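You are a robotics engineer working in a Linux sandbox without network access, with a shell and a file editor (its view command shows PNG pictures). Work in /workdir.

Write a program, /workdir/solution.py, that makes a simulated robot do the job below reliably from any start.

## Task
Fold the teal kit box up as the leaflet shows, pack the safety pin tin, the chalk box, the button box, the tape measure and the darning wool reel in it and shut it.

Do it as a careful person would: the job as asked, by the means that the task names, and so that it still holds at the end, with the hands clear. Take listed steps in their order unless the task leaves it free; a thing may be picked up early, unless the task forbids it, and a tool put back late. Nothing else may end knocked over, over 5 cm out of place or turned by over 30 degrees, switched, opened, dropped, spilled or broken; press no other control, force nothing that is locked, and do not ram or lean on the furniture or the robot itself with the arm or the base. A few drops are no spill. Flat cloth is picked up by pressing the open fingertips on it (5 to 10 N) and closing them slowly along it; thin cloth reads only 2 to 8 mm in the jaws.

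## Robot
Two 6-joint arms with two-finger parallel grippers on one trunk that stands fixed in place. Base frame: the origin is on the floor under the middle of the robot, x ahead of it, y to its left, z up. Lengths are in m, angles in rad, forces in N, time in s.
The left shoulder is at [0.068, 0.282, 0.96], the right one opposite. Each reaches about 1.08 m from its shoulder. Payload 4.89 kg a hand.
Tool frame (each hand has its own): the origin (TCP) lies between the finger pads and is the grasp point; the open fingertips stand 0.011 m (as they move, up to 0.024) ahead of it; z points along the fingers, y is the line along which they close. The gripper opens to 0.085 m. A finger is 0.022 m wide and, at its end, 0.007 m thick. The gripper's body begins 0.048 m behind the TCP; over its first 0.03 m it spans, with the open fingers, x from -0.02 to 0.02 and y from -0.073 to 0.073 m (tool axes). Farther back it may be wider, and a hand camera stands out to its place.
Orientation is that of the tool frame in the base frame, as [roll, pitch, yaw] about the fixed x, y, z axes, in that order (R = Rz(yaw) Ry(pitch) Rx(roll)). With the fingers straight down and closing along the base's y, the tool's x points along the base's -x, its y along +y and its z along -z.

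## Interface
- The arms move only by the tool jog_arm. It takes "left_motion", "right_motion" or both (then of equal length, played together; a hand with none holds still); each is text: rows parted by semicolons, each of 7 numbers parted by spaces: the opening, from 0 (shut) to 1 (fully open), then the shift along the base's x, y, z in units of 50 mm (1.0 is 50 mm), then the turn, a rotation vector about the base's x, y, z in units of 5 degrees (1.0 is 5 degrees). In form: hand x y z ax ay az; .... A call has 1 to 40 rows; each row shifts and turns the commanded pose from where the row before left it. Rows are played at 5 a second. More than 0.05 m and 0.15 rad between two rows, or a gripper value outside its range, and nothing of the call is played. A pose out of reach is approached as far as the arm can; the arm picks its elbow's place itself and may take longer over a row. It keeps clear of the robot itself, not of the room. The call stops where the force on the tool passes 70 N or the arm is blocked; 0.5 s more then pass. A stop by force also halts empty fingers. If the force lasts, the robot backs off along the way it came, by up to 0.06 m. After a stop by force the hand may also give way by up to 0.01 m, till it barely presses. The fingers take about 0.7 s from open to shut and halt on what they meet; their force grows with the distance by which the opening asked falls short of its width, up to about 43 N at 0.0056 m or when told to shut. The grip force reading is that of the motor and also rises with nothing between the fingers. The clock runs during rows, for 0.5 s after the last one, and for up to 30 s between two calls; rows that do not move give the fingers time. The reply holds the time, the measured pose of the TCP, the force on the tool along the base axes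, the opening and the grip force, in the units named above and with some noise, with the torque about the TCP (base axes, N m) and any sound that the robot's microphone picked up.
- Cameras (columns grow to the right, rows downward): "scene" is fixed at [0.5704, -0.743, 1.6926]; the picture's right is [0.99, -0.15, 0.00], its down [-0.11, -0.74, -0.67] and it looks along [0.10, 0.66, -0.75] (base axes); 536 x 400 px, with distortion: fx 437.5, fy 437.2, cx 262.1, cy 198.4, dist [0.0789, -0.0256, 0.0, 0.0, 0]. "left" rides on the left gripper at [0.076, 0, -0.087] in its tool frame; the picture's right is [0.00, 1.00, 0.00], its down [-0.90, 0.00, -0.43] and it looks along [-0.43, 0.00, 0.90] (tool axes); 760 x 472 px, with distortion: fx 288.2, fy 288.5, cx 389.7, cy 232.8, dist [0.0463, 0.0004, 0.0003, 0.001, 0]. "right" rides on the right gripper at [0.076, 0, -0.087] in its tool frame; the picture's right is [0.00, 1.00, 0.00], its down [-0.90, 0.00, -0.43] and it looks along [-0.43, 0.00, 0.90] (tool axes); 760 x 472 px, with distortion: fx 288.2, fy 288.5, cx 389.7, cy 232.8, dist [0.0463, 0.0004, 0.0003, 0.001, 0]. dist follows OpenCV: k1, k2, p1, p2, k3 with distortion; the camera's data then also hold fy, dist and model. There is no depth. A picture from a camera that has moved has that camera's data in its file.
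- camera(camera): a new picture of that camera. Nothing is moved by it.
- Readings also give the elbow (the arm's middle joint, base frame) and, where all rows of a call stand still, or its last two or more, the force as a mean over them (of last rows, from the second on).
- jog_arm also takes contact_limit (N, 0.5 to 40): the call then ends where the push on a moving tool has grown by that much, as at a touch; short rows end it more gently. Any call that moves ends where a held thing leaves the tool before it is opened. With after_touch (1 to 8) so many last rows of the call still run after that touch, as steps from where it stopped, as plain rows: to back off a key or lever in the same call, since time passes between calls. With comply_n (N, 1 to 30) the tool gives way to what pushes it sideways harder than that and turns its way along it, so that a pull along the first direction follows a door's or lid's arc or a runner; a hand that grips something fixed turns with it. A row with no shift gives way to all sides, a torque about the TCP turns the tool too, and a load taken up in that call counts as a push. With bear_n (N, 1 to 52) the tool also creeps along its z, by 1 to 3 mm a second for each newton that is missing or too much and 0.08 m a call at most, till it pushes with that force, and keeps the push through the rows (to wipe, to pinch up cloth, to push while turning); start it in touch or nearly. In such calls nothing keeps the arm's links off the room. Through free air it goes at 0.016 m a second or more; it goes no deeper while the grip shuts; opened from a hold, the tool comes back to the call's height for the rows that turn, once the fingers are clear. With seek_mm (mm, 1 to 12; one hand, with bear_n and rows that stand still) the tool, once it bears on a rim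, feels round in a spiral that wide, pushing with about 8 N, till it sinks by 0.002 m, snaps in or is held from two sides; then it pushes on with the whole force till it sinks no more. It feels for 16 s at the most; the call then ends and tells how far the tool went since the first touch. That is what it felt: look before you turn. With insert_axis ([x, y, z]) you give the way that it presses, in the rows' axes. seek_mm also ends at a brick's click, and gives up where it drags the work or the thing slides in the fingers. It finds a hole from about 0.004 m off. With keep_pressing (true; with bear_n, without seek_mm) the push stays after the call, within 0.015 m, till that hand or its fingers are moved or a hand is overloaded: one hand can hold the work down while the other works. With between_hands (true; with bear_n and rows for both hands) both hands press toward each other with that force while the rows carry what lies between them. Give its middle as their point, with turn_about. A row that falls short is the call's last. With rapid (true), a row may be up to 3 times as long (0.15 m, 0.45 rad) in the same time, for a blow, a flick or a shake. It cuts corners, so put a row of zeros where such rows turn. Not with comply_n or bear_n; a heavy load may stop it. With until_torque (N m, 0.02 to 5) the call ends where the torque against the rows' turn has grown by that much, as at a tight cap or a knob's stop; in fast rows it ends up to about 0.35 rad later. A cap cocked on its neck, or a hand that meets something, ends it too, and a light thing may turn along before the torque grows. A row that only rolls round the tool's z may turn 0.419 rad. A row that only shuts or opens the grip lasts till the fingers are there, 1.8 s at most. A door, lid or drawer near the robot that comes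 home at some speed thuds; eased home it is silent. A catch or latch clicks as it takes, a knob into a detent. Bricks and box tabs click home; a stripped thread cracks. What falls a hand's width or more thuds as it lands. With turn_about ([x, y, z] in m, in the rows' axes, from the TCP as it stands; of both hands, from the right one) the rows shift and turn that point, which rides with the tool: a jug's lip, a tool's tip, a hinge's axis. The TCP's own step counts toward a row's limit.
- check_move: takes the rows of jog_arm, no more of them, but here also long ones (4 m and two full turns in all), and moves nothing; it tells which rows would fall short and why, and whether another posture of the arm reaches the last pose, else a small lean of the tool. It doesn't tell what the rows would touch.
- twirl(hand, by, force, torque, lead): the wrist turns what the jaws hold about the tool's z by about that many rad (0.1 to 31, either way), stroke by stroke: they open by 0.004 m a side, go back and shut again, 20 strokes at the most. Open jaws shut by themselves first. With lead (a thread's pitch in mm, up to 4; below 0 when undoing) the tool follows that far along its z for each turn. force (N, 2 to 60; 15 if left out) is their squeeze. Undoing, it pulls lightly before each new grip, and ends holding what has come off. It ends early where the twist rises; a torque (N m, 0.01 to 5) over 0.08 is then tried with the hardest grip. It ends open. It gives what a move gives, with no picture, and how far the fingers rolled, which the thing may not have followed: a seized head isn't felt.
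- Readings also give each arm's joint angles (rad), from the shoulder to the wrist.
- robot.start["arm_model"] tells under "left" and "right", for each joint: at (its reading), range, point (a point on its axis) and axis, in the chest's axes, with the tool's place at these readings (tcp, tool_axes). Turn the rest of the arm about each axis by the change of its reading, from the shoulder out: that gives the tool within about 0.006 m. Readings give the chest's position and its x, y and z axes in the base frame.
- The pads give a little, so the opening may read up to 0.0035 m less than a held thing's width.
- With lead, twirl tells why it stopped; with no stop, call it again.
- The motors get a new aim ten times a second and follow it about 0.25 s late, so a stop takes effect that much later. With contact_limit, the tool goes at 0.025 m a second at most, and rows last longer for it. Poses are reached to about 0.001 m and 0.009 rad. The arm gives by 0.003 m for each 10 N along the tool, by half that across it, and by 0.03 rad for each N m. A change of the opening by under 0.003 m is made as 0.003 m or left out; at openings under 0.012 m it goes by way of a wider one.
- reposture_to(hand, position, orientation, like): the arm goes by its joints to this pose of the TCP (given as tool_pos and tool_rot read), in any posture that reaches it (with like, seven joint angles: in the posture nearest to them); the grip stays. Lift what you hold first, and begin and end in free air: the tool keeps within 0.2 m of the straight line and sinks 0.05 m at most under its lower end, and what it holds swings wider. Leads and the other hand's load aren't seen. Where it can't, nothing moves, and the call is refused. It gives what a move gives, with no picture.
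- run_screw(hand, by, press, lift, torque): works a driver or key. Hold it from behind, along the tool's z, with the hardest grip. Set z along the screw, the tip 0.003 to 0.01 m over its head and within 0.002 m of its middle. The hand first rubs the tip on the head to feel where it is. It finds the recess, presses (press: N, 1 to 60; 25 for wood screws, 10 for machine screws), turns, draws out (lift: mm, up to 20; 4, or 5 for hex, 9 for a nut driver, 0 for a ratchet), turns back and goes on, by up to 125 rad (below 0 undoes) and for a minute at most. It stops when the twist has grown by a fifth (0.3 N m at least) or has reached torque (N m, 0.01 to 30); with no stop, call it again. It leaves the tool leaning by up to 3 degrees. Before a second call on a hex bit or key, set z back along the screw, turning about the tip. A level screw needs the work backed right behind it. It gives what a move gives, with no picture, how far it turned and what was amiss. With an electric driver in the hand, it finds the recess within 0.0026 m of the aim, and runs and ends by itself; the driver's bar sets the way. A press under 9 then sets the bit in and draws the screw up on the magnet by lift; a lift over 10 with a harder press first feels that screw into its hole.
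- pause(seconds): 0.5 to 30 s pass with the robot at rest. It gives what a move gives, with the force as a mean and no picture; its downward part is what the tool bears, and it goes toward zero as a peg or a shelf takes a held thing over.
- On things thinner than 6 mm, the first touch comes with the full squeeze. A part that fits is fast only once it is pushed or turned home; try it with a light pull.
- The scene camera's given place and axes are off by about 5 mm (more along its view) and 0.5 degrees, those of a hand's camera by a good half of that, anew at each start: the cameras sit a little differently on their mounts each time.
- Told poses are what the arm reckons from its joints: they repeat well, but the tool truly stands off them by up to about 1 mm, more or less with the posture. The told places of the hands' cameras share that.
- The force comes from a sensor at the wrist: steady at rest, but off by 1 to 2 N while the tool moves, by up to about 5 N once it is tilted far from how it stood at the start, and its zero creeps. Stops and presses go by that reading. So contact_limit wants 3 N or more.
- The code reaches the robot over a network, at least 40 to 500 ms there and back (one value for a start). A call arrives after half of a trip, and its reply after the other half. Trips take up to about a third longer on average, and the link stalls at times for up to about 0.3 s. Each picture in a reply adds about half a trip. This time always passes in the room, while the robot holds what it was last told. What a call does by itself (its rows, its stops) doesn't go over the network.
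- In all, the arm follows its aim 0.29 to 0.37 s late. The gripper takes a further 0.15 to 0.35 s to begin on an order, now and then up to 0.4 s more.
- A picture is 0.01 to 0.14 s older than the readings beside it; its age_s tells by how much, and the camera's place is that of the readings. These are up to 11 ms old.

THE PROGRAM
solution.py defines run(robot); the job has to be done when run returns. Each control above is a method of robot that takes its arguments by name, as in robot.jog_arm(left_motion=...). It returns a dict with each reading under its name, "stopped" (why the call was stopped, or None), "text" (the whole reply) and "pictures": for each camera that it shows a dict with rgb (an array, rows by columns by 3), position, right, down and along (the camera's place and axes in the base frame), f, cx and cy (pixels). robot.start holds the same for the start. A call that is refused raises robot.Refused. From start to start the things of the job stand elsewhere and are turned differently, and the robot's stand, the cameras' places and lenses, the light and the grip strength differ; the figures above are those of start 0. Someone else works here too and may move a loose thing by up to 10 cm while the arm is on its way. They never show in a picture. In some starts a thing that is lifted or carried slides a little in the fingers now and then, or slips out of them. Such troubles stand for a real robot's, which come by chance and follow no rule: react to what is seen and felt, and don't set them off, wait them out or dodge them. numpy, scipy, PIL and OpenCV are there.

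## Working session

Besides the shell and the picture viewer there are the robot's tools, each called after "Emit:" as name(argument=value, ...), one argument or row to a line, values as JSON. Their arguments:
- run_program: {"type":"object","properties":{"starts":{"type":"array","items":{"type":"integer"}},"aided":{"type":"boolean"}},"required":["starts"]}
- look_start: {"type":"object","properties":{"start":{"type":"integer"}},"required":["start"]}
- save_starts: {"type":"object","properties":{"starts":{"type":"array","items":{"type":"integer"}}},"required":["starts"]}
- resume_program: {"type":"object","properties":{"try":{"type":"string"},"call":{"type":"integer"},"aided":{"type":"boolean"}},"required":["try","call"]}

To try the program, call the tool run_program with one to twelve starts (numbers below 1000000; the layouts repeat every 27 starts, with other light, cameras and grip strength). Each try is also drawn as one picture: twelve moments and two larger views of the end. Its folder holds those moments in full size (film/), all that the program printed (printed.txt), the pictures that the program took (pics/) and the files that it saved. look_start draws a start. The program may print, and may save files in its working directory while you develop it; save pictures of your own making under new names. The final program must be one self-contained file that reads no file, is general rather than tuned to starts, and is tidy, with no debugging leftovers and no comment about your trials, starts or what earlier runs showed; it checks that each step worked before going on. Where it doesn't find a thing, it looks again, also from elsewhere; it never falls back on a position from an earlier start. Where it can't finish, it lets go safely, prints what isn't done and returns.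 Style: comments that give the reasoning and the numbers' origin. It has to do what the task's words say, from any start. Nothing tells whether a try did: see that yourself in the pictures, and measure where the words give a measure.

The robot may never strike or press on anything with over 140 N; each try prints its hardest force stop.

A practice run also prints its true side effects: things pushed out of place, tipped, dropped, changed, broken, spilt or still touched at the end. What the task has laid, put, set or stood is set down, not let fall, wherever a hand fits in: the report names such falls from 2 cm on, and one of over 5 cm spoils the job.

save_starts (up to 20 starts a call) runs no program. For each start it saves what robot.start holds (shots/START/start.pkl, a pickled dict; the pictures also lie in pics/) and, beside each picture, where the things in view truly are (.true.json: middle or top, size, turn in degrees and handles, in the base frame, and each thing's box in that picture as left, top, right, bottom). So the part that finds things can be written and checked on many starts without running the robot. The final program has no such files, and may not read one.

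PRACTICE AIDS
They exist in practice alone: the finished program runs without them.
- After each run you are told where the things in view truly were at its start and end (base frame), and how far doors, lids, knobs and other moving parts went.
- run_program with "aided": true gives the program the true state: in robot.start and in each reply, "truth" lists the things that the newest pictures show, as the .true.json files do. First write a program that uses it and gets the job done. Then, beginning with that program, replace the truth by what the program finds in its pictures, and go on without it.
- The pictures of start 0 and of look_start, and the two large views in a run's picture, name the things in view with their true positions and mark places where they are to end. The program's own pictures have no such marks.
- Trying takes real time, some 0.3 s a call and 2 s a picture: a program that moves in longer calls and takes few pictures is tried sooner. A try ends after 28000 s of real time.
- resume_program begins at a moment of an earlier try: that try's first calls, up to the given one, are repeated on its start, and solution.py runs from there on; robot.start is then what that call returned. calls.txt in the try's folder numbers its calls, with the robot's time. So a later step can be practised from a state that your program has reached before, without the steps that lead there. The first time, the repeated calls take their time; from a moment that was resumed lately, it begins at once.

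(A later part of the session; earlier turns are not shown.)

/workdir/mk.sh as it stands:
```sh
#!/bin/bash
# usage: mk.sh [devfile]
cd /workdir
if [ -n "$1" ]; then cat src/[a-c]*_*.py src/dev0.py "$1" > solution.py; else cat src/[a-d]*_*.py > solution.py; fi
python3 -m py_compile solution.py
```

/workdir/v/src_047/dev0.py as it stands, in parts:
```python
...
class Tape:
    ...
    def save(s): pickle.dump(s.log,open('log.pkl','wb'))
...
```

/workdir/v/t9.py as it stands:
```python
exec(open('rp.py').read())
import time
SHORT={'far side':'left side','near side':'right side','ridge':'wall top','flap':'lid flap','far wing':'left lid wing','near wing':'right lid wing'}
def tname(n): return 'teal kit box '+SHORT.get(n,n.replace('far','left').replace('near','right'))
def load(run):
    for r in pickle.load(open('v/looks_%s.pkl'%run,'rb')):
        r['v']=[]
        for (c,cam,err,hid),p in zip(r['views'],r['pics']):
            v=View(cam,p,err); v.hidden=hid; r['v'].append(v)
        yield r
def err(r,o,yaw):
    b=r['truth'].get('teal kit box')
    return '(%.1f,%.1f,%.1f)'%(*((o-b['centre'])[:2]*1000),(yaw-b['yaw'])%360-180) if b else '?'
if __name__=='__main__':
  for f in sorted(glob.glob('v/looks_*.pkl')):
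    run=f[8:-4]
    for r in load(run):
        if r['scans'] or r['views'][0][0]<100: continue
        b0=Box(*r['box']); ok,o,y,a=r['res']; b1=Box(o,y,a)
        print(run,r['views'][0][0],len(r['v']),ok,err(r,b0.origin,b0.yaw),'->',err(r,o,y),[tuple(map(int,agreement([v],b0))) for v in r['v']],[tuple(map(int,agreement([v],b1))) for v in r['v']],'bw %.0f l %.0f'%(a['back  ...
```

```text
truly, at the end (base frame, m): teal kit box middle [0.679, 0.031, 0.91], turned -179.0 degrees; teal kit box wall top middle [0.677, 0.114, 0.963], turned to 93.1 degrees (shut 90.0, open 0.0); teal kit box front wall middle [0.677, 0.117, 0.937], turned to 89.5 degrees (shut 90.0, open 0.0); teal kit box lid flap middle [0.677, 0.106, 0.941], turned to 87.2 degrees (shut 90.0, open 0.0); teal kit box right front ear middle [0.62, 0.113, 0.937], turned to 89.6 degrees (shut 90.0, open 0.0); teal kit box inner wall middle [0.677, 0.11, 0.937], turned to 86.1 degrees (shut 90.0, open 0.0); teal kit box back wall middle [0.681, -0.057, 0.937], turned to 87.6 degrees (shut 90.0, open 0.0); teal kit box lid middle [0.679, 0.024, 0.963], turned to 92.5 degrees (shut 90.0, open 0.0); teal kit box right back ear middle [0.623, -0.054, 0.937], turned to 89.5 degrees (shut 90.0, open 0.0); teal kit box right lid wing middle [0.596, 0.025, 0.943], turned to 88.0 degrees (shut 90.0, open 0.0); teal kit box right side middle [0.592, 0.029, 0.937], turned to 89.6 degrees (shut 90.0, open 0.0); teal kit box left lid wing middle [0.762, 0.028, 0.943], turned to 88.0 degrees (shut 90.0, open 0.0); teal kit box left side middle [0.766, 0.032, 0.937], turned to 89.6 degrees (shut 90.0, open 0.0); black project board middle [0.717, -0.04, 0.904], turned -90.0 degrees; leaflet middle [1.011, 0.041, 1.037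], turned -99.0 degrees; clothes brush middle [0.91, 0.46, 0.918], turned -176.0 degrees
truly, parts that move: teal kit box right lid wing turns from 90 (shut) to 0 (open) degrees: 0 at the start, 0 to 147.4 on the way, 88 at the end; teal kit box right back ear turns from 90 (shut) to 0 (open) degrees: 0 at the start, -50.2 to 146.5 on the way, 89.5 at the end; teal kit box right front ear turns from 90 (shut) to 0 (open) degrees: -0 at the start, -50.2 to 147.2 on the way, 89.6 at the end; teal kit box lid turns from 90 (shut) to 0 (open) degrees: 0 at the start, -0.1 to 92.5 on the way, 92.5 at the end; teal kit box lid flap turns from 90 (shut) to 0 (open) degrees: 0 at the start, 0 to 105.3 on the way, 87.2 at the end; teal kit box back wall turns from 90 (shut) to 0 (open) degrees: -0 at the start, -0 to 90.5 on the way, 87.6 at the end; teal kit box inner wall turns from 90 (shut) to 0 (open) degrees: -0 at the start, -0 to 108.6 on the way, 86.1 at the end; teal kit box wall top turns from 90 (shut) to 0 (open) degrees: -0 at the start, -0 to 97.6 on the way, 93.1 at the end
The box is folded, packed and shut.

start 126: the program ran to its end; ended at 799 s after 340 calls; force stops 0; side effects: none; picture: runs/048_start126/film.png
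truly, at the start (base frame, m): teal kit box middle [0.715, 0.031, 0.91], turned 180.0 degrees; safety pin tin middle [0.715, 0.325, 0.918], turned -86.0 degrees; teal kit box inside top [0.715, 0.03, 0.912], turned 180.0 degrees; chalk box middle [0.63, 0.325, 0.917], turned -93.0 degrees; button box middle [0.67, -0.405, 0.918], turned -85.0 degrees; tape measure middle [0.8, 0.325, 0.918], turned -90.0 degrees; darning wool reel middle [0.77, -0.405, 0.919], turned -90.0 degrees; teal kit box right lid wing middle [0.612, -0.193, 0.91], turned to 0.0 degrees (shut 90.0, open 0.0); teal kit box right front ear middle [0.602, 0.144, 0.91], turned to -0.0 degrees (shut 90.0, open 0.0); teal kit box right back ear middle [0.602, -0.081, 0.91], turned to 0.0 degrees (shut 90.0, open 0.0); teal kit box lid middle [0.715, -0.19, 0.91], turned to 0.0 degrees (shut 90.0, open 0.0); teal kit box lid flap middle [0.715, -0.293, 0.91], turned to 0.0 degrees (shut 90.0, open 0.0); teal kit box right side middle [0.602, 0.031, 0.91], turned to -0.0 degrees (shut 90.0, open 0.0); teal kit box back wall middle [0.715, -0.082, 0.91], turned to -0.0 degrees (shut 90.0, open 0.0); teal kit box wall top middle [0.715, 0.175, 0.91], turned to -0.0 degrees (shut 90.0, open 0.0); teal kit box front wall middle [0.715, 0.145, 0.91], turned to -0.0 degrees (shut 90.0, open 0.0)
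truly, at the end (base frame, m): teal kit box middle [0.682, -0.003, 0.91], turned 179.0 degrees; safety pin tin middle [0.684, 0.042, 0.921], turned -1.0 degrees; teal kit box inside top [0.682, -0.005, 0.912], turned 179.0 degrees; chalk box middle [0.679, -0.011, 0.92], turned -91.0 degrees; button box middle [0.681, -0.062, 0.921], turned -1.0 degrees; tape measure middle [0.733, -0.01, 0.921], turned -90.0 degrees; darning wool reel middle [0.63, -0.008, 0.922], turned -85.0 degrees; teal kit box lid flap middle [0.682, 0.026, 1.076], turned to -83.7 degrees (shut 90.0, open 0.0); teal kit box wall top middle [0.683, 0.08, 0.963], turned to 93.3 degrees (shut 90.0, open 0.0); teal kit box lid middle [0.681, -0.029, 1.01], turned to 62.0 degrees (shut 90.0, open 0.0); teal kit box front wall middle [0.683, 0.084, 0.937], turned to 89.5 degrees (shut 90.0, open 0.0); teal kit box right front ear middle [0.626, 0.081, 0.937], turned to 89.6 degrees (shut 90.0, open 0.0); teal kit box inner wall middle [0.683, 0.077, 0.937], turned to 85.9 degrees (shut 90.0, open 0.0); teal kit box right lid wing middle [0.599, -0.014, 0.995], turned to 87.8 degrees (shut 90.0, open 0.0); teal kit box back wall middle [0.681, -0.093, 0.937], turned to 82.9 degrees (shut 90.0, open 0.0); teal kit box right back ear middle [0.623, -0.086, 0.937], turned to 89.2 degrees (shut 90.0, open 0.0)
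truly, parts that move: teal kit box right lid wing turns from 90 (shut) to 0 (open) degrees: 0 at the start, 0 to 147.4 on the way, 87.8 at the end; teal kit box right front ear turns from 90 (shut) to 0 (open) degrees: -0 at the start, -53.6 to 146.5 on the way, 89.6 at the end; teal kit box right back ear turns from 90 (shut) to 0 (open) degrees: 0 at the start, -53.6 to 145.2 on the way, 89.2 at the end; teal kit box lid turns from 90 (shut) to 0 (open) degrees: 0 at the start, -0.1 to 95 on the way, 62 at the end; teal kit box lid flap turns from 90 (shut) to 0 (open) degrees: 0 at the start, -140 to 0 on the way, -83.7 at the end; teal kit box right side turns from 90 (shut) to 0 (open) degrees: -0 at the start, -0 to 153.4 on the way, 89.7 at the end; teal kit box back wall turns from 90 (shut) to 0 (open) degrees: -0 at the start, -0 to 90.5 on the way, 82.9 at the end; teal kit box wall top turns from 90 (shut) to 0 (open) degrees: -0 at the start, -0 to 97.5 on the way, 93.3 at the end
Stopped: the lid does not stay shut. Not done: shut the box.

start 127: the program ran to its end; ended at 581 s after 314 calls; force stops 0; side effects: none; picture: runs/048_start127/film.png
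truly, at the start (base frame, m): teal kit box middle [0.715, 0.032, 0.91], turned 180.0 degrees; safety pin tin middle [0.715, 0.325, 0.918], turned -86.0 degrees; teal kit box inside top [0.715, 0.03, 0.912], turned 180.0 degrees; chalk box middle [0.63, 0.325, 0.917], turned -93.0 degrees; button box middle [0.67, -0.405, 0.918], turned -85.0 degrees; tape measure middle [0.8, 0.325, 0.918], turned -90.0 degrees; darning wool reel middle [0.77, -0.405, 0.919], turned -90.0 degrees; teal kit box right front ear middle [0.602, 0.144, 0.91], turned to -0.0 degrees (shut 90.0, open 0.0); teal kit box right back ear middle [0.602, -0.081, 0.91], turned to 0.0 degrees (shut 90.0, open 0.0); teal kit box inner wall middle [0.715, 0.204, 0.91], turned to -0.0 degrees (shut 90.0, open 0.0); teal kit box right side middle [0.602, 0.032, 0.91], turned to -0.0 degrees (shut 90.0, open 0.0); teal kit box wall top middle [0.715, 0.175, 0.91], turned to -0.0 degrees (shut 90.0, open 0.0); teal kit box right lid wing middle [0.612, -0.193, 0.91], turned to 0.0 degrees (shut 90.0, open 0.0); teal kit box front wall middle [0.715, 0.145, 0.91], turned to -0.0 degrees (shut 90.0, open 0.0); teal kit box back wall middle [0.715, -0.082, 0.91], turned to -0.0 degrees (shut 90.0, open 0.0); teal kit box lid middle [0.715, -0.19, 0.91], turned to 0.0 degrees (shut 90.0, open 0.0)
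truly, at the end (base frame, m): teal kit box middle [0.677, 0.03, 0.91], turned -179.0 degrees; teal kit box wall top middle [0.675, 0.114, 0.963], turned to 93.4 degrees (shut 90.0, open 0.0); teal kit box front wall middle [0.675, 0.117, 0.937], turned to 89.5 degrees (shut 90.0, open 0.0); teal kit box lid flap middle [0.675, 0.106, 0.941], turned to 87.1 degrees (shut 90.0, open 0.0); teal kit box right front ear middle [0.618, 0.112, 0.937], turned to 89.6 degrees (shut 90.0, open 0.0); teal kit box inner wall middle [0.675, 0.11, 0.937], turned to 85.9 degrees (shut 90.0, open 0.0); teal kit box back wall middle [0.679, -0.057, 0.937], turned to 87.6 degrees (shut 90.0, open 0.0); teal kit box lid middle [0.677, 0.023, 0.963], turned to 92.6 degrees (shut 90.0, open 0.0); teal kit box right back ear middle [0.622, -0.055, 0.937], turned to 89.5 degrees (shut 90.0, open 0.0); teal kit box right lid wing middle [0.594, 0.024, 0.943], turned to 88.0 degrees (shut 90.0, open 0.0); teal kit box right side middle [0.59, 0.028, 0.937], turned to 89.6 degrees (shut 90.0, open 0.0); teal kit box left lid wing middle [0.76, 0.029, 0.943], turned to 88.0 degrees (shut 90.0, open 0.0); teal kit box left side middle [0.764, 0.033, 0.937], turned to 89.6 degrees (shut 90.0, open 0.0); black project board middle [0.716, -0.04, 0.904], turned -90.0 degrees; leaflet middle [1.01, 0.059, 1.037], turned -85.0 degrees; clothes brush middle [0.91, 0.46, 0.918], turned -176.0 degrees
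truly, parts that move: teal kit box right front ear turns from 90 (shut) to 0 (open) degrees: -0 at the start, -45.7 to 146.9 on the way, 89.6 at the end; teal kit box right back ear turns from 90 (shut) to 0 (open) degrees: 0 at the start, -45.7 to 147.2 on the way, 89.5 at the end; teal kit box inner wall turns from 90 (shut) to 0 (open) degrees: -0 at the start, -0 to 109.4 on the way, 85.9 at the end; teal kit box right side turns from 90 (shut) to 0 (open) degrees: -0 at the start, -0 to 151.3 on the way, 89.6 at the end; teal kit box wall top turns from 90 (shut) to 0 (open) degrees: -0 at the start, -0 to 94.8 on the way, 93.4 at the end; teal kit box right lid wing turns from 90 (shut) to 0 (open) degrees: 0 at the start, 0 to 146.2 on the way, 88 at the end; teal kit box front wall turns from 90 (shut) to 0 (open) degrees: -0 at the start, -0 to 90.8 on the way, 89.5 at the end; teal kit box back wall turns from 90 (shut) to 0 (open) degrees: -0 at the start, -0.1 to 90.5 on the way, 87.6 at the end
The box is folded, packed and shut.

start 128: the program ran to its end; ended at 596 s after 315 calls; force stops 0; side effects: none; picture: runs/048_start128/film.png
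truly, at the start (base frame, m): teal kit box middle [0.765, 0.132, 0.91], turned 180.0 degrees; safety pin tin middle [0.765, 0.425, 0.918], turned -86.0 degrees; teal kit box inside top [0.765, 0.13, 0.912], turned 180.0 degrees; chalk box middle [0.68, 0.425, 0.917], turned -93.0 degrees; button box middle [0.72, -0.305, 0.918], turned -85.0 degrees; tape measure middle [0.85, 0.425, 0.918], turned -90.0 degrees; darning wool reel middle [0.82, -0.305, 0.919], turned -90.0 degrees; teal kit box right lid wing middle [0.662, -0.093, 0.91], turned to 0.0 degrees (shut 90.0, open 0.0); teal kit box right back ear middle [0.652, 0.019, 0.91], turned to 0.0 degrees (shut 90.0, open 0.0); teal kit box right front ear middle [0.652, 0.244, 0.91], turned to -0.0 degrees (shut 90.0, open 0.0); teal kit box right side middle [0.652, 0.132, 0.91], turned to -0.0 degrees (shut 90.0, open 0.0); teal kit box lid middle [0.765, -0.09, 0.91], turned to 0.0 degrees (shut 90.0, open 0.0); teal kit box lid flap middle [0.765, -0.193, 0.91], turned to 0.0 degrees (shut 90.0, open 0.0); teal kit box back wall middle [0.765, 0.018, 0.91], turned to -0.0 degrees (shut 90.0, open 0.0); teal kit box inner wall middle [0.765, 0.304, 0.91], turned to -0.0 degrees (shut 90.0, open 0.0); teal kit box wall top middle [0.765, 0.275, 0.91], turned to -0.0 degrees (shut 90.0, open 0.0)
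truly, at the end (base frame, m): teal kit box middle [0.73, 0.133, 0.91], turned -178.0 degrees; teal kit box wall top middle [0.727, 0.217, 0.963], turned to 93.6 degrees (shut 90.0, open 0.0); teal kit box front wall middle [0.727, 0.22, 0.937], turned to 89.5 degrees (shut 90.0, open 0.0); teal kit box right front ear middle [0.67, 0.214, 0.937], turned to 89.6 degrees (shut 90.0, open 0.0); teal kit box lid flap middle [0.727, 0.209, 0.941], turned to 87.3 degrees (shut 90.0, open 0.0); teal kit box inner wall middle [0.727, 0.213, 0.937], turned to 85.6 degrees (shut 90.0, open 0.0); teal kit box back wall middle [0.734, 0.046, 0.937], turned to 87.7 degrees (shut 90.0, open 0.0); teal kit box right back ear middle [0.676, 0.048, 0.937], turned to 89.5 degrees (shut 90.0, open 0.0); teal kit box lid middle [0.731, 0.126, 0.963], turned to 92.4 degrees (shut 90.0, open 0.0); teal kit box right lid wing middle [0.648, 0.126, 0.943], turned to 88.0 degrees (shut 90.0, open 0.0); teal kit box right side middle [0.644, 0.13, 0.937], turned to 89.6 degrees (shut 90.0, open 0.0); teal kit box left lid wing middle [0.813, 0.133, 0.943], turned to 88.0 degrees (shut 90.0, open 0.0); black project board middle [0.766, 0.06, 0.904], turned -90.0 degrees; teal kit box left side middle [0.817, 0.137, 0.937], turned to 89.6 degrees (shut 90.0, open 0.0); leaflet middle [1.047, 0.105, 1.037], turned -84.0 degrees; clothes brush middle [0.96, 0.56, 0.918], turned -176.0 degrees
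truly, parts that move: teal kit box right lid wing turns from 90 (shut) to 0 (open) degrees: 0 at the start, 0 to 146.8 on the way, 88 at the end; teal kit box right back ear turns from 90 (shut) to 0 (open) degrees: 0 at the start, -50.8 to 146.5 on the way, 89.5 at the end; teal kit box right front ear turns from 90 (shut) to 0 (open) degrees: -0 at the start, -50.8 to 145.3 on the way, 89.6 at the end; teal kit box right side turns from 90 (shut) to 0 (open) degrees: -0 at the start, -0 to 152.7 on the way, 89.6 at the end; teal kit box lid turns from 90 (shut) to 0 (open) degrees: 0 at the start, -0.1 to 92.4 on the way, 92.4 at the end; teal kit box lid flap turns from 90 (shut) to 0 (open) degrees: 0 at the start, 0 to 107.1 on the way, 87.3 at the end; teal kit box back wall turns from 90 (shut) to 0 (open) degrees: -0 at the start, -0 to 90.5 on the way, 87.7 at the end; teal kit box inner wall turns from 90 (shut) to 0 (open) degrees: -0 at the start, -0 to 103.5 on the way, 85.6 at the end
The box is folded, packed and shut.

start 129: the program ran to its end; ended at 621 s after 345 calls; force stops 0; side effects: none; picture: runs/048_start129/film.png
truly, at the start (base frame, m): teal kit box middle [0.765, -0.018, 0.91], turned 180.0 degrees; safety pin tin middle [0.765, 0.275, 0.918], turned -86.0 degrees; teal kit box inside top [0.765, -0.02, 0.912], turned 180.0 degrees; chalk box middle [0.68, 0.275, 0.917], turned -93.0 degrees; button box middle [0.72, -0.455, 0.918], turned -85.0 degrees; tape measure middle [0.85, 0.275, 0.918], turned -90.0 degrees; darning wool reel middle [0.82, -0.455, 0.919], turned -90.0 degrees; teal kit box right front ear middle [0.652, 0.094, 0.91], turned to -0.0 degrees (shut 90.0, open 0.0); teal kit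 box right side middle [0.652, -0.018, 0.91], turned to -0.0 degrees (shut 90.0, open 0.0); teal kit box inner wall middle [0.765, 0.154, 0.91], turned to -0.0 degrees (shut 90.0, open 0.0); teal kit box wall top middle [0.765, 0.125, 0.91], turned to -0.0 degrees (shut 90.0, open 0.0); teal kit box front wall middle [0.765, 0.095, 0.91], turned to -0.0 degrees (shut 90.0, open 0.0); teal kit box right back ear middle [0.652, -0.131, 0.91], turned to 0.0 degrees (shut 90.0, open 0.0); teal kit box right lid wing middle [0.662, -0.243, 0.91], turned to 0.0 degrees (shut 90.0, open 0.0); teal kit box left front ear middle [0.878, 0.094, 0.91], turned to -0.0 degrees (shut 90.0, open 0.0); black project board middle [0.765, -0.09, 0.904], turned -90.0 degrees
truly, at the end (base frame, m): teal kit box middle [0.73, -0.018, 0.91], turned 180.0 degrees; teal kit box wall top middle [0.73, 0.066, 0.963], turned to 91.3 degrees (shut 90.0, open 0.0); teal kit box front wall middle [0.73, 0.069, 0.937], turned to 89.5 degrees (shut 90.0, open 0.0); teal kit box lid flap middle [0.73, 0.058, 0.941], turned to 86.4 degrees (shut 90.0, open 0.0); teal kit box right front ear middle [0.673, 0.066, 0.937], turned to 89.6 degrees (shut 90.0, open 0.0); teal kit box inner wall middle [0.73, 0.062, 0.937], turned to 88.7 degrees (shut 90.0, open 0.0); teal kit box back wall middle [0.73, -0.106, 0.937], turned to 87.6 degrees (shut 90.0, open 0.0); teal kit box lid middle [0.73, -0.025, 0.963], turned to 92.5 degrees (shut 90.0, open 0.0); teal kit box right back ear middle [0.672, -0.101, 0.937], turned to 89.4 degrees (shut 90.0, open 0.0); teal kit box right lid wing middle [0.647, -0.021, 0.943], turned to 88.0 degrees (shut 90.0, open 0.0); teal kit box right side middle [0.643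, -0.018, 0.937], turned to 89.3 degrees (shut 90.0, open 0.0); teal kit box left lid wing middle [0.813, -0.022, 0.943], turned to 88.0 degrees (shut 90.0, open 0.0); teal kit box left side middle [0.817, -0.018, 0.937], turned to 89.3 degrees (shut 90.0, open 0.0); black project board middle [0.766, -0.09, 0.904], turned -90.0 degrees; leaflet middle [1.059, -0.034, 1.037], turned -81.0 degrees; clothes brush middle [0.96, 0.41, 0.918], turned -176.0 degrees
truly, parts that move: teal kit box right front ear turns from 90 (shut) to 0 (open) degrees: -0 at the start, -44.9 to 146.5 on the way, 89.6 at the end; teal kit box right side turns from 90 (shut) to 0 (open) degrees: -0 at the start, -0 to 151.1 on the way, 89.3 at the end; teal kit box inner wall turns from 90 (shut) to 0 (open) degrees: -0 at the start, -0 to 109.3 on the way, 88.7 at the end; teal kit box wall top turns from 90 (shut) to 0 (open) degrees: -0 at the start, -0 to 97.2 on the way, 91.3 at the end; teal kit box front wall turns from 90 (shut) to 0 (open) degrees: -0 at the start, -0 to 90.9 on the way, 89.5 at the end; teal kit box right back ear turns from 90 (shut) to 0 (open) degrees: 0 at the start, -44.8 to 147.8 on the way, 89.4 at the end; teal kit box right lid wing turns from 90 (shut) to 0 (open) degrees: 0 at the start, 0 to 148.2 on the way, 88 at the end; teal kit box left front ear turns from 90 (shut) to 0 (open) degrees: -0 at the start, -44 to 146.5 on the way, 89.6 at the end
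The box is folded, packed and shut.

start 131: the program ran to its end; ended at 620 s after 356 calls; force stops 0; side effects: none; picture: runs/048_start131/film.png
truly, at the start (base frame, m): teal kit box middle [0.763, -0.015, 0.91], turned 180.0 degrees; safety pin tin middle [0.764, 0.278, 0.918], turned -86.0 degrees; teal kit box inside top [0.763, -0.017, 0.912], turned 180.0 degrees; chalk box middle [0.679, 0.279, 0.917], turned -93.0 degrees; button box middle [0.716, -0.452, 0.918], turned -85.0 degrees; tape measure middle [0.849, 0.278, 0.918], turned -90.0 degrees; darning wool reel middle [0.816, -0.452, 0.919], turned -90.0 degrees; teal kit box right front ear middle [0.65, 0.098, 0.91], turned to -0.0 degrees (shut 90.0, open 0.0); teal kit box right back ear middle [0.649, -0.127, 0.91], turned to 0.0 degrees (shut 90.0, open 0.0); teal kit box inner wall middle [0.764, 0.158, 0.91], turned to -0.0 degrees (shut 90.0, open 0.0); teal kit box wall top middle [0.764, 0.128, 0.91], turned to -0.0 degrees (shut 90.0, open 0.0); teal kit box right lid wing middle [0.659, -0.239, 0.91], turned to 0.0 degrees (shut 90.0, open 0.0); teal kit box right side middle [0.65, -0.015, 0.91], turned to -0.0 degrees (shut 90.0, open 0.0); teal kit box front wall middle [0.763, 0.098, 0.91], turned to -0.0 degrees (shut 90.0, open 0.0); teal kit box back wall middle [0.762, -0.128, 0.91], turned to -0.0 degrees (shut 90.0, open 0.0); teal kit box lid middle [0.762, -0.236, 0.91], turned to 0.0 degrees (shut 90.0, open 0.0)
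truly, at the end (base frame, m): teal kit box middle [0.728, -0.018, 0.91], turned 180.0 degrees; teal kit box wall top middle [0.728, 0.065, 0.963], turned to 93.1 degrees (shut 90.0, open 0.0); teal kit box front wall middle [0.728, 0.069, 0.937], turned to 89.5 degrees (shut 90.0, open 0.0); teal kit box lid flap middle [0.728, 0.057, 0.941], turned to 87.9 degrees (shut 90.0, open 0.0); teal kit box right front ear middle [0.671, 0.066, 0.937], turned to 89.6 degrees (shut 90.0, open 0.0); teal kit box inner wall middle [0.728, 0.062, 0.937], turned to 86.2 degrees (shut 90.0, open 0.0); teal kit box back wall middle [0.727, -0.105, 0.937], turned to 88.3 degrees (shut 90.0, open 0.0); teal kit box right back ear middle [0.67, -0.101, 0.937], turned to 89.5 degrees (shut 90.0, open 0.0); teal kit box lid middle [0.728, -0.025, 0.963], turned to 91.9 degrees (shut 90.0, open 0.0); teal kit box right lid wing middle [0.645, -0.021, 0.943], turned to 88.0 degrees (shut 90.0, open 0.0); teal kit box right side middle [0.641, -0.018, 0.937], turned to 89.6 degrees (shut 90.0, open 0.0); teal kit box left lid wing middle [0.811, -0.022, 0.943], turned to 88.0 degrees (shut 90.0, open 0.0); teal kit box left side middle [0.815, -0.019, 0.937], turned to 89.6 degrees (shut 90.0, open 0.0); black project board middle [0.764, -0.087, 0.904], turned -90.0 degrees; leaflet middle [1.07, -0.02, 1.037], turned -98.0 degrees; clothes brush middle [0.96, 0.41, 0.918], turned -176.0 degrees
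truly, parts that move: teal kit box right front ear turns from 90 (shut) to 0 (open) degrees: -0 at the start, -50.8 to 148.3 on the way, 89.6 at the end; teal kit box right back ear turns from 90 (shut) to 0 (open) degrees: 0 at the start, -50.7 to 145.6 on the way, 89.5 at the end; teal kit box inner wall turns from 90 (shut) to 0 (open) degrees: -0 at the start, -0 to 109.7 on the way, 86.2 at the end; teal kit box wall top turns from 90 (shut) to 0 (open) degrees: -0 at the start, -0 to 97.8 on the way, 93.1 at the end; teal kit box right lid wing turns from 90 (shut) to 0 (open) degrees: 0 at the start, 0 to 146.4 on the way, 88 at the end; teal kit box right side turns from 90 (shut) to 0 (open) degrees: -0 at the start, -0 to 152.7 on the way, 89.6 at the end; teal kit box front wall turns from 90 (shut) to 0 (open) degrees: -0 at the start, -0 to 90.8 on the way, 89.5 at the end; teal kit box back wall turns from 90 (shut) to 0 (open) degrees: -0 at the start, -0.1 to 90.5 on the way, 88.3 at the end
The box is folded, packed and shut.

start 132: the program ran to its end; ended at 589 s after 314 calls; force stops 0; side effects: none; picture: runs/048_start132/film.png
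truly, at the start (base frame, m): teal kit box middle [0.715, 0.031, 0.91], turned 180.0 degrees; safety pin tin middle [0.715, 0.325, 0.918], turned -86.0 degrees; teal kit box inside top [0.715, 0.03, 0.912], turned 180.0 degrees; chalk box middle [0.63, 0.325, 0.917], turned -93.0 degrees; button box middle [0.67, -0.405, 0.918], turned -85.0 degrees; tape measure middle [0.8, 0.325, 0.918], turned -90.0 degrees; darning wool reel middle [0.77, -0.405, 0.919], turned -90.0 degrees; teal kit box right lid wing middle [0.612, -0.193, 0.91], turned to 0.0 degrees (shut 90.0, open 0.0); teal kit box right back ear middle [0.602, -0.081, 0.91], turned to 0.0 degrees (shut 90.0, open 0.0); teal kit box right front ear middle [0.602, 0.144, 0.91], turned to -0.0 degrees (shut 90.0, open 0.0); teal kit box lid middle [0.715, -0.19, 0.91], turned to 0.0 degrees (shut 90.0, open 0.0); teal kit box lid flap middle [0.715, -0.293, 0.91], turned to 0.0 degrees (shut 90.0, open 0.0); teal kit box back wall middle [0.715, -0.082, 0.91], turned to -0.0 degrees (shut 90.0, open 0.0); teal kit box inner wall middle [0.715, 0.204, 0.91], turned to -0.0 degrees (shut 90.0, open 0.0); teal kit box wall top middle [0.715, 0.175, 0.91], turned to -0.0 degrees (shut 90.0, open 0.0); teal kit box right side middle [0.602, 0.031, 0.91], turned to -0.0 degrees (shut 90.0, open 0.0)
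truly, at the end (base frame, m): teal kit box middle [0.68, 0.03, 0.91], turned 180.0 degrees; teal kit box wall top middle [0.68, 0.114, 0.963], turned to 91.5 degrees (shut 90.0, open 0.0); teal kit box front wall middle [0.68, 0.117, 0.937], turned to 89.5 degrees (shut 90.0, open 0.0); teal kit box lid flap middle [0.68, 0.105, 0.941], turned to 86.9 degrees (shut 90.0, open 0.0); teal kit box right front ear middle [0.623, 0.113, 0.937], turned to 89.6 degrees (shut 90.0, open 0.0); teal kit box inner wall middle [0.68, 0.11, 0.937], turned to 88.0 degrees (shut 90.0, open 0.0); teal kit box back wall middle [0.68, -0.058, 0.937], turned to 87.6 degrees (shut 90.0, open 0.0); teal kit box lid middle [0.68, 0.023, 0.963], turned to 92.5 degrees (shut 90.0, open 0.0); teal kit box right back ear middle [0.623, -0.053, 0.937], turned to 89.5 degrees (shut 90.0, open 0.0); teal kit box right lid wing middle [0.598, 0.026, 0.943], turned to 88.0 degrees (shut 90.0, open 0.0); teal kit box right side middle [0.594, 0.03, 0.937], turned to 89.4 degrees (shut 90.0, open 0.0); teal kit box left lid wing middle [0.763, 0.026, 0.943], turned to 88.0 degrees (shut 90.0, open 0.0); teal kit box left side middle [0.767, 0.03, 0.937], turned to 89.4 degrees (shut 90.0, open 0.0); black project board middle [0.717, -0.04, 0.904], turned -90.0 degrees; leaflet middle [1.008, 0.026, 1.037], turned -86.0 degrees; clothes brush middle [0.91, 0.46, 0.918], turned -176.0 degrees
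truly, parts that move: teal kit box right lid wing turns from 90 (shut) to 0 (open) degrees: 0 at the start, 0 to 145.5 on the way, 88 at the end; teal kit box right back ear turns from 90 (shut) to 0 (open) degrees: 0 at the start, -46.6 to 146 on the way, 89.5 at the end; teal kit box right front ear turns from 90 (shut) to 0 (open) degrees: -0 at the start, -46.7 to 147.2 on the way, 89.6 at the end; teal kit box lid turns from 90 (shut) to 0 (open) degrees: 0 at the start, -0.1 to 92.5 on the way, 92.5 at the end; teal kit box lid flap turns from 90 (shut) to 0 (open) degrees: 0 at the start, 0 to 107 on the way, 86.9 at the end; teal kit box back wall turns from 90 (shut) to 0 (open) degrees: -0 at the start, -0.1 to 90.5 on the way, 87.6 at the end; teal kit box inner wall turns from 90 (shut) to 0 (open) degrees: -0 at the start, -0 to 108.8 on the way, 88 at the end; teal kit box wall top turns from 90 (shut) to 0 (open) degrees: -0 at the start, -0 to 96.8 on the way, 91.5 at the end
The box is folded, packed and shut.
```

View /workdir/runs/048_start126/film.png

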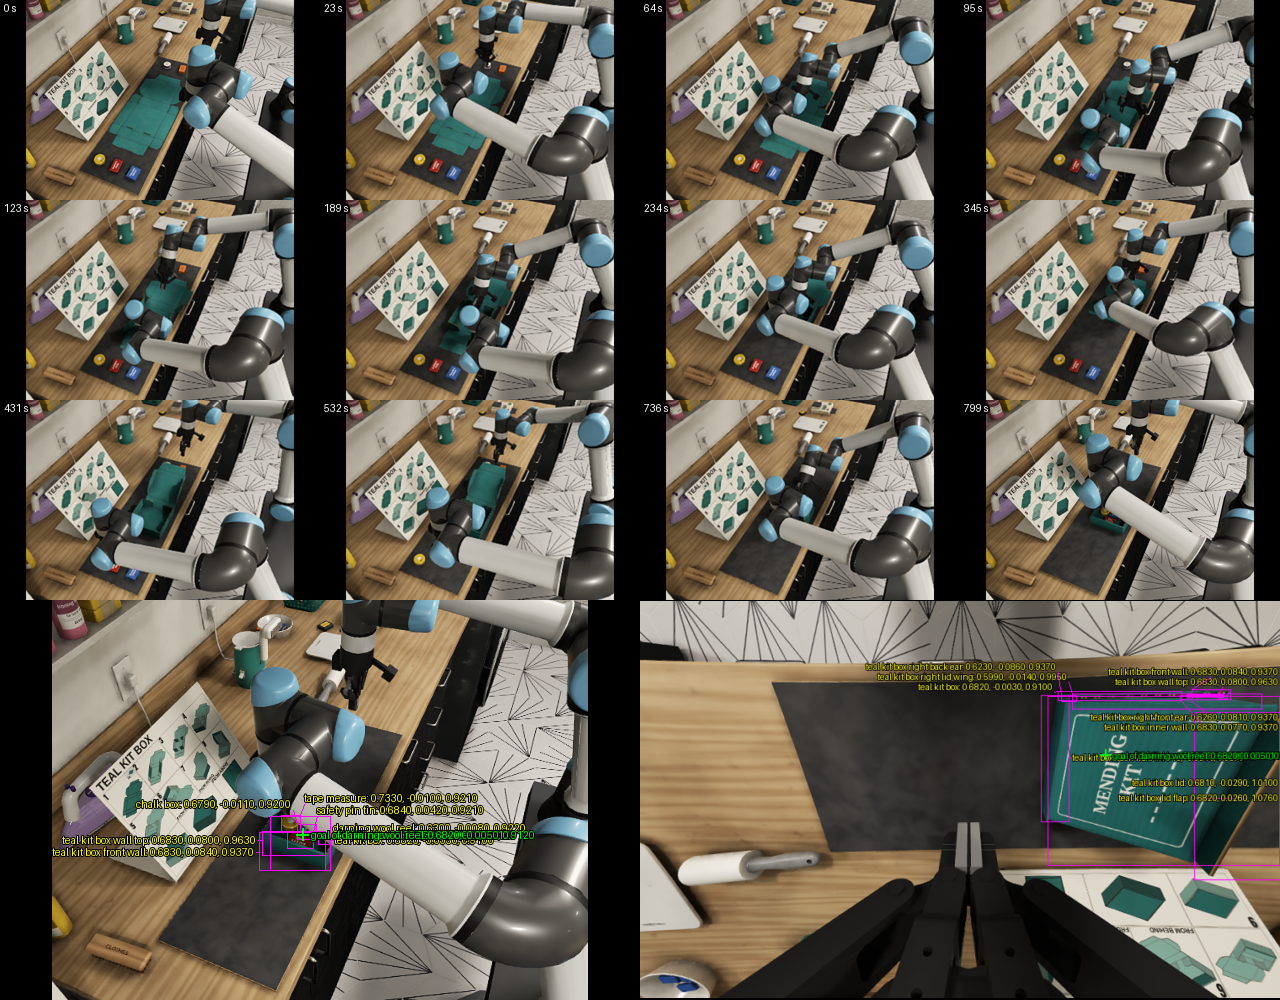

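```bash
cd /workdir && ls runs/048_start126 runs/048_start126/pics | head -150 && cat src/dev.py src/dev0.py | head -150; cat lg.py
```

```text
runs/048_start126:
calls.txt
film
film.png
pics
printed.txt
solution.py

runs/048_start126/pics:
000_left.json
000_left.png
000_right.json
000_right.png
000_scene.json
000_scene.png
001_scene.json
001_scene.png
002_left.json
002_left.png
003_right.json
003_right.png
010_left.json
010_left.png
011_right.json
011_right.png
014_left.json
014_left.png
015_right.json
015_right.png
018_left.json
018_left.png
019_right.json
019_right.png
025_left.json
025_left.png
026_right.json
026_right.png
042_left.json
042_left.png
043_right.json
043_right.png
059_left.json
059_left.png
060_right.json
060_right.png
075_left.json
075_left.png
076_right.json
076_right.png
091_left.json
091_left.png
092_right.json
092_right.png
115_left.json
115_left.png
116_right.json
116_right.png
135_left.json
135_left.png
136_right.json
136_right.png
169_left.json
169_left.png
170_right.json
170_right.png
173_left.json
173_left.png
174_right.json
174_right.png
177_left.json
177_left.png
181_left.json
181_left.png
189_left.json
189_left.png
192_left.json
192_left.png
200_left.json
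200_left.png
203_left.json
203_left.png
206_left.json
206_left.png
209_left.json
209_left.png
239_left.json
239_left.png
242_left.json
242_left.png
250_left.json
250_left.png
253_left.json
253_left.png
257_right.json
257_right.png
260_right.json
260_right.png
269_right.json
269_right.png
272_right.json
272_right.png
281_left.json
281_left.png
284_left.json
284_left.png
287_left.json
287_left.png
290_left.json
290_left.png
298_left.json
298_left.png
302_left.json
302_left.png
309_left.json
309_left.png
312_left.json
312_left.png
316_right.json
316_right.png
320_right.json
320_right.png
328_right.json
328_right.png
331_right.json
331_right.png
340_left.json
340_left.png
343_left.json
343_left.png
345_left.json
345_left.png
347_left.json
347_left.png
348_right.json
348_right.png
360_left.json
360_left.png
361_right.json
361_right.png
373_left.json
373_left.png
374_right.json
374_right.png
386_left.json
386_left.png
387_right.json
387_right.png
RESUME=[]
def itruth(job,item):
    t=recent(job.robot,6).get(item.name)
    return t and (np.array(t['centre']),t.get('yaw'))
class Dev(Packing):
    seen=[]
    def place_box(self,views,scans=None,loose=()):
        ok=super().place_box(views,scans,loose)
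        if scans or not ok: compare(self,'%d/%d'%agreement(views,self.box)+('' if ok else ' NOFIT'),list({**(scans or {}),**dict.fromkeys(loose)}))
        return ok
    def sight(self,hand,item):
        ok=super().sight(hand,item); t=itruth(self,item); s='c%d %s %s'%(self.robot.i,hand[0],item.name[:5])
        if ok:
            l=self.lies[item]; s+=' %s m%.0f t%.0f'%(np.round(self.box.local(l.middle)*1000).astype(int),l.misfit*100,l.tilt)
            if t: s+=' e%s'%np.round((l.middle-t[0])*1000).astype(int)
        if not ok or l.misfit>.06 or l.tilt>3 or self.over_floor(l) or self.seen.count(item): print(s if ok else s+' NOT SEEN')
        self.seen.append(item); return ok
    def fetch(self,*a,**k):
        try: r=super().fetch(*a,**k)
        except Slipped as e: print('SLIP c%d'%self.robot.i,str(e)[:40]); raise
        if not r: print('fetch false c%d'%self.robot.i)
        return r
@guarded
def dev(robot):
    j=Dev(robot); a=j.arms
    j.survey()
    j.draw_near()
    j.fold_side(1); j.fold_side(-1); j.fold_ears(-1); j.fold_ears(1); robot.mark('ears')
    j.fold_front(); print('clicks',a.clicks)
    j.raise_back_wall(); j.fold_tucks(); robot.mark('open')
    j.pack(); robot.mark('packed')
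    j.shut()

# ---- dev helpers
np.set_printoptions(precision=4,suppress=True,linewidth=160)
SHORT={'far side':'left side','near side':'right side','ridge':'wall top','flap':'lid flap','far wing':'left lid wing','near wing':'right lid wing'}
def tname(n): return 'teal kit box '+SHORT.get(n,n.replace('far','left').replace('near','right'))
def show(job,h,tag=''):
    a=job.arms; m=a.measured(h)
    print(tag,h[0],'t%.0f'%a.state['time'],np.round(job.box.local(m.tip)*1000,1),'e',np.round((m.tip-a.aim[h].tip)*1000,1),'F',a.force(h),'w',a.width(h))
def recent(robot,n=3):
    th={}
    for nm,k,r in [e for e in robot.log[-n:] if e[0]=='camera']:
        for t in r.get('truth',[]): th[t['name']]=t
    return th
def compare(job,tag,names=None):
    th=recent(job.robot); b=th.get('teal kit box'); B=job.box
    s='c%d t%.0f %s (%.0f,%.0f,%.1f)'%(job.robot.i,job.arms.state['time'],tag,*B.origin[:2]*1000,B.yaw)
    if b: s+=' err(%.1f,%.1f,%.1f)'%(*((B.origin-b['centre'])[:2]*1000),(B.yaw-b['yaw'])%360-180)
    for n in names or []: s+=' %s %.0f/%s'%(''.join(w[0] for w in n.split()),B.angles[n],'%.0f'%th[tname(n)]['now'] if tname(n) in th else '?')
    print(s)
DEV=True
import pickle, os
class Tape:
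    """Records calls; replays the first n calls of an earlier try."""
    def __init__(s,robot,run=None,n=0):
        s.r=robot; s.Refused=robot.Refused; s.n=n; s.i=0
        if run:
            s.log=pickle.load(open('/workdir/runs/%s/log.pkl'%run,'rb'))[:n+1]
        else: s.log=[('start',{},robot.start)]
        s.start=s.log[0][2]
        global QUIET; QUIET=n>0
    def __getattr__(s,name):
        def f(**kw):
            global QUIET
            s.i+=1
            if s.i<=s.n:
                nm,k,rep=s.log[s.i]
                if nm!=name or k!=kw: _print('REPLAY MISMATCH at',s.i,nm,name)
                if s.i==s.n: QUIET=False
                return rep
            rep=getattr(s.r,name)(**kw); s.log.append((name,kw,rep)); return rep
        return f
    def mark(s,tag): print('== call',s.i,tag)
    def save(s): pickle.dump(s.log,open('log.pkl','wb'))
QUIET=False
_print=print
def print(*a,**k):
    if not QUIET: _print(*a,**k)
def run(robot):
    res=()
    for r,n in RESUME:
        if abs(pickle.load(open('/workdir/runs/%s/log.pkl'%r,'rb'))[n][2].get('time',-1)-robot.start.get('time',-5))<0.3: res=(r,n)
    if RESUME and not res: res=RESUME[0]; _print('NO RESUME MATCH',robot.start.get('time'))
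    t=Tape(robot,*res)
    try: dev(t)
    finally: t.mark('end'); t.save()
def angs(job,keys):
    th={t['name']:t for t in job.arms.state.get('truth',[])}
    return ' '.join('%s=%.0f'%(''.join(w[0] for w in nm.split()[3:]),t['now']) for nm,t in th.items() if 'now' in t and any(k in nm for k in keys))
def stepwise(job,keys,when):
    a=job.arms; go=a.go
    def f(left=None,right=None,**o):
        if not when(job.robot.i): return go(left,right,**o)
        if left and right: r=go(left,right,**o); print('c%d both'%job.robot.i,angs(job,keys),'w%.1f'%(a.width(LEFT)*1000)); return r
        h=LEFT if left else RIGHT
        for w in left or right:
            r=go(**{h:[w]},**o); m=a.measured(h)
            print('c%d'%job.robot.i,h[0],np.round(job.box.local(m.tip)*1000).astype(int),'F',np.round(a.force(h)).astype(int),'w%.1f'%(a.width(h)*1000),angs(job,keys))
        return r
    a.go=f
def guarded(f):
    def g(robot):
        try: f(robot)
        except Failed as e: print('FAILED c%d'%robot.i,str(e)[:150])
    return g
import pickle,sys,numpy as np
np.set_printoptions(precision=0,suppress=True,linewidth=170)
L=pickle.load(open(f'/workdir/runs/{sys.argv[1]}/log.pkl','rb')); lo=int(sys.argv[2]); hi=int(sys.argv[3])
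cmd={h:np.array(L[0][2][h+'_tool_pos'],float) for h in ('left','right')}
f=lambda a:'('+','.join('%.0f'%x for x in a)+')'
for i,(n,k,r) in enumerate(L):
    if n!='jog_arm': continue
    s=''
    for h in cmd:
        if h+'_motion' in k:
            rows=np.array([[float(x) for x in w.split()] for w in k[h+'_motion'].split(';')]); cmd[h]=cmd[h]+rows[:,1:4].sum(0)*.05
            s+=' %s%d g%.0f/%.1f %.0fN'%(h[0].upper(),len(rows),rows[-1,0]*85,r[h+'_width']*1000,r[h+'_finger_force'])
        else: s+=' '+h[0]
        e=np.array(r[h+'_tool_pos'])-cmd[h]; F=np.array(r[h+'_contact_force'])
        if r['stopped'] or (np.linalg.norm(F)<1.5 and np.linalg.norm(e)>.003): cmd[h]=cmd[h]+e; e=e*0
        s+=' e%s F%s'%(f(e*1000),f(F))
    ex=[l[:90] for l in r['text'].split('\n') if not l.startswith(('left_','right_','chest','time')) and 'joints allow' not in l]
    if lo<=i<=hi: print(i,'t%.0f'%r['time'],s,ex or '')
```

```bash
cd /workdir && python3 -c "
from PIL import Image
d='runs/048_start126/pics/'
fs=['135_left','136_right','169_left','170_right']
im=Image.new('RGB',(1520,944))
for i,f in enumerate(fs): im.paste(Image.open(d+f+'.png'),(760*(i%2),472*(i//2)))
im.save('v/f126.png')
"; sed -n 130,175p runs/048_start126/calls.txt | cut -c1-200
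```

```text
130 397.8 s jog_arm
131 404.0 s jog_arm
132 407.9 s jog_arm
133 408.3 s camera
134 409.0 s camera
135 418.4 s jog_arm
136 421.5 s jog_arm
137 421.9 s camera
138 422.5 s camera
139 425.4 s check_move
140 428.1 s jog_arm
141 428.5 s camera
142 429.2 s check_move
143 431.4 s jog_arm
144 431.8 s camera
145 432.6 s check_move
146 433.0 s check_move
147 433.5 s check_move
148 435.6 s jog_arm
149 436.9 s jog_arm
150 439.2 s jog_arm
151 441.6 s jog_arm
152 442.0 s camera
153 443.8 s jog_arm
154 447.5 s jog_arm
155 448.0 s camera
156 450.2 s jog_arm
157 452.9 s jog_arm
158 455.1 s jog_arm
159 456.7 s jog_arm
160 457.1 s check_move
161 461.1 s jog_arm
162 461.6 s camera
163 462.3 s check_move
164 464.5 s jog_arm
165 464.9 s camera
166 465.9 s check_move
167 470.3 s jog_arm
168 470.7 s camera
169 471.5 s check_move
170 473.6 s jog_arm
171 474.0 s camera
172 474.8 s check_move
173 475.2 s check_move
174 475.8 s check_move
175 476.4 s check_move
```

View /workdir/v/f126.png

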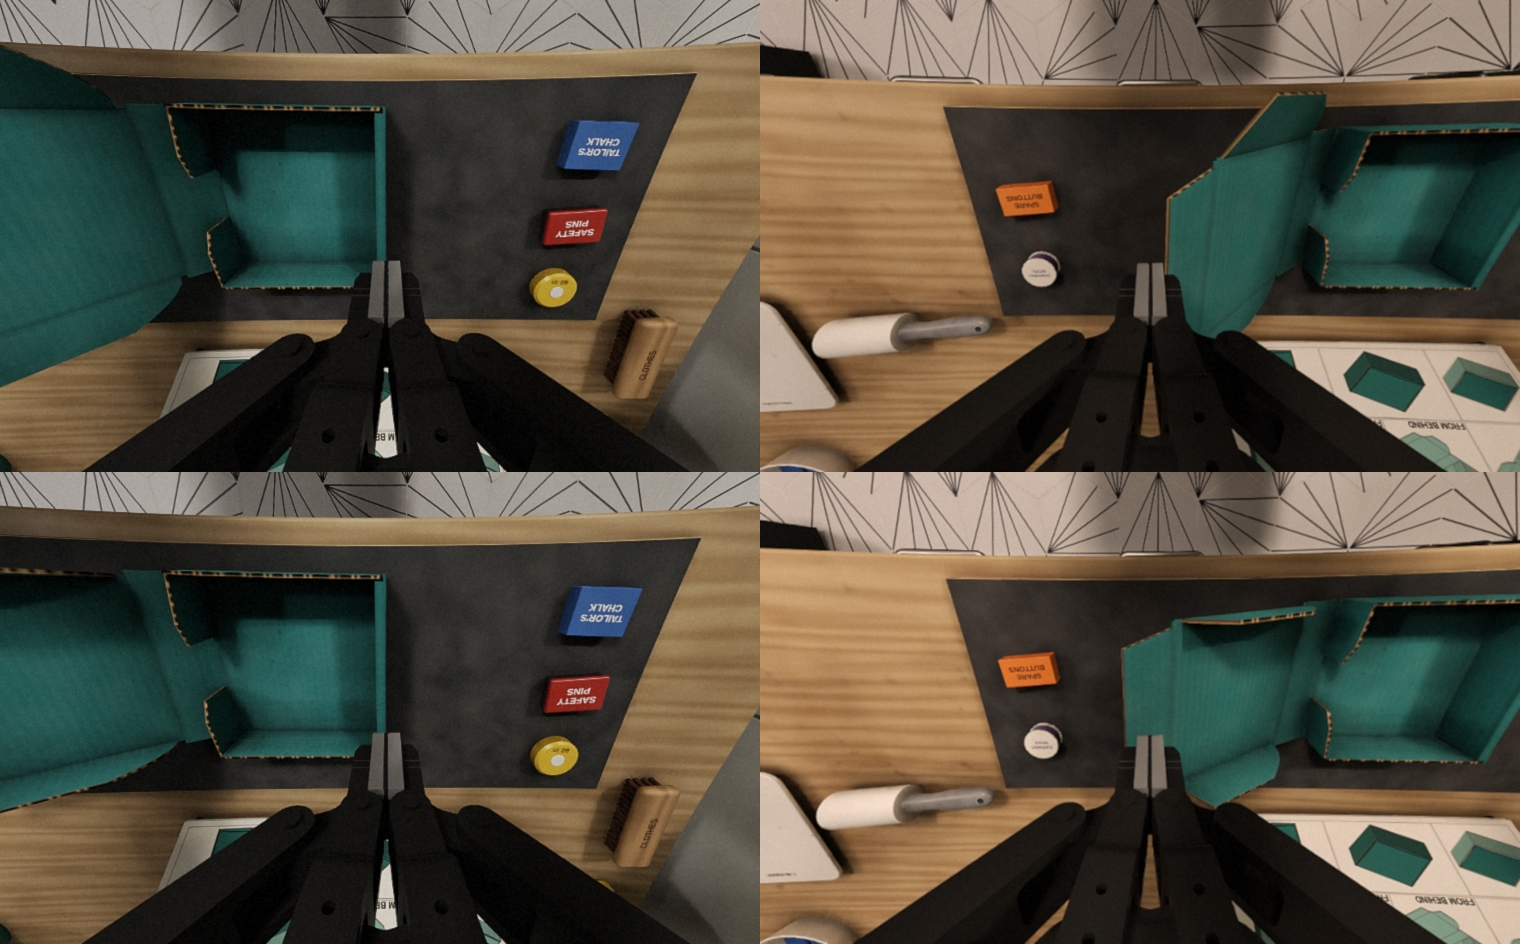

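```bash
cd /workdir && cat v/looks.py v/t11.py | head -80; cp -r src v/src_048; sed -i 's/    j.pack(); robot.mark(.packed.)/    return\n    j.pack(); robot.mark("packed")/' src/dev.py && tail -9 src/dev.py && ./mk.sh src/dev.py
```

```text
"""dump every place_box call of a run: python3 v/looks.py RUN"""
import pickle,sys,io,contextlib
run=sys.argv[1]
L=pickle.load(open('/workdir/runs/%s/log.pkl'%run,'rb'))
G={}; exec(open('/workdir/runs/%s/solution.py'%run).read(),G)
class R:
    start=L[0][2]; Refused=KeyError
out=[]; pb=G['Station'].place_box; vw=G['Station'].view
def view(s,c):
    v=vw(s,c); v.call=s.robot.i; return v
def place(s,views,scans=None,loose=()):
    rec=dict(views=[(v.call,v.camera,s.errors[v.camera],v.hidden.copy()) for v in views],box=(s.box.origin,s.box.yaw,dict(s.box.angles)),scans=scans,loose=loose)
    ok=pb(s,views,scans,loose); rec['res']=(ok,s.box.origin,s.box.yaw,dict(s.box.angles)); out.append(rec); return ok
G['Station'].view=view; G['Station'].place_box=place
with contextlib.redirect_stdout(io.StringIO()): G['dev'](G['Tape'](R(),run,len(L)-1))
for r in out:
    r['pics']=[L[c][2]['pictures'][cam] for c,cam,_,_ in r['views']]
    r['truth']={t['name']:t for c,_,_,_ in r['views'] for t in L[c][2].get('truth',[])}
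pickle.dump(out,open('/workdir/v/looks_%s.pkl'%run,'wb'))
print(run,len(out),[r['views'][0][0] for r in out if not r['scans']])
__name__='x'; exec(open('v/t9.py').read())
class J(Station):
    def __init__(s,b): s.box=b
for run in sys.argv[1:]:
    line=[]; t0=time.time(); n=0
    for r in load(run):
        j=J(Box(*r['box'])); c=r['views'][0][0]
        if not r['scans']:
            if 160<c and len(r['v'][0:1]) and r['loose']==['back wall']: line.append('c%d:%d/%d'%(c,*agreement(r['v'][:1],j.box,12)))
            continue
        ok=j.place_box(r['v'],r['scans'],r['loose']); n+=1
        old=r['res'][3]; d=[]
        for k in r['scans']:
            t=r['truth'].get(tname(k),{}).get('now')
            if abs(j.box.angles[k]-old[k])>3 or (t is not None and abs(j.box.angles[k]-t)>4): d.append('%s new%.0f old%.0f true%s'%(k,j.box.angles[k],old[k],t))
        if d or not ok or not r['res'][0]: line.append('c%d %s/%s %s'%(c,ok,r['res'][0],d))
    print(run,'%.1fs'%((time.time()-t0)/n),*line)
    j=Dev(robot); a=j.arms
    j.survey()
    j.draw_near()
    j.fold_side(1); j.fold_side(-1); j.fold_ears(-1); j.fold_ears(1); robot.mark('ears')
    j.fold_front(); print('clicks',a.clicks)
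    j.raise_back_wall(); j.fold_tucks(); robot.mark('open')
    return
    j.pack(); robot.mark("packed")
    j.shut()
```

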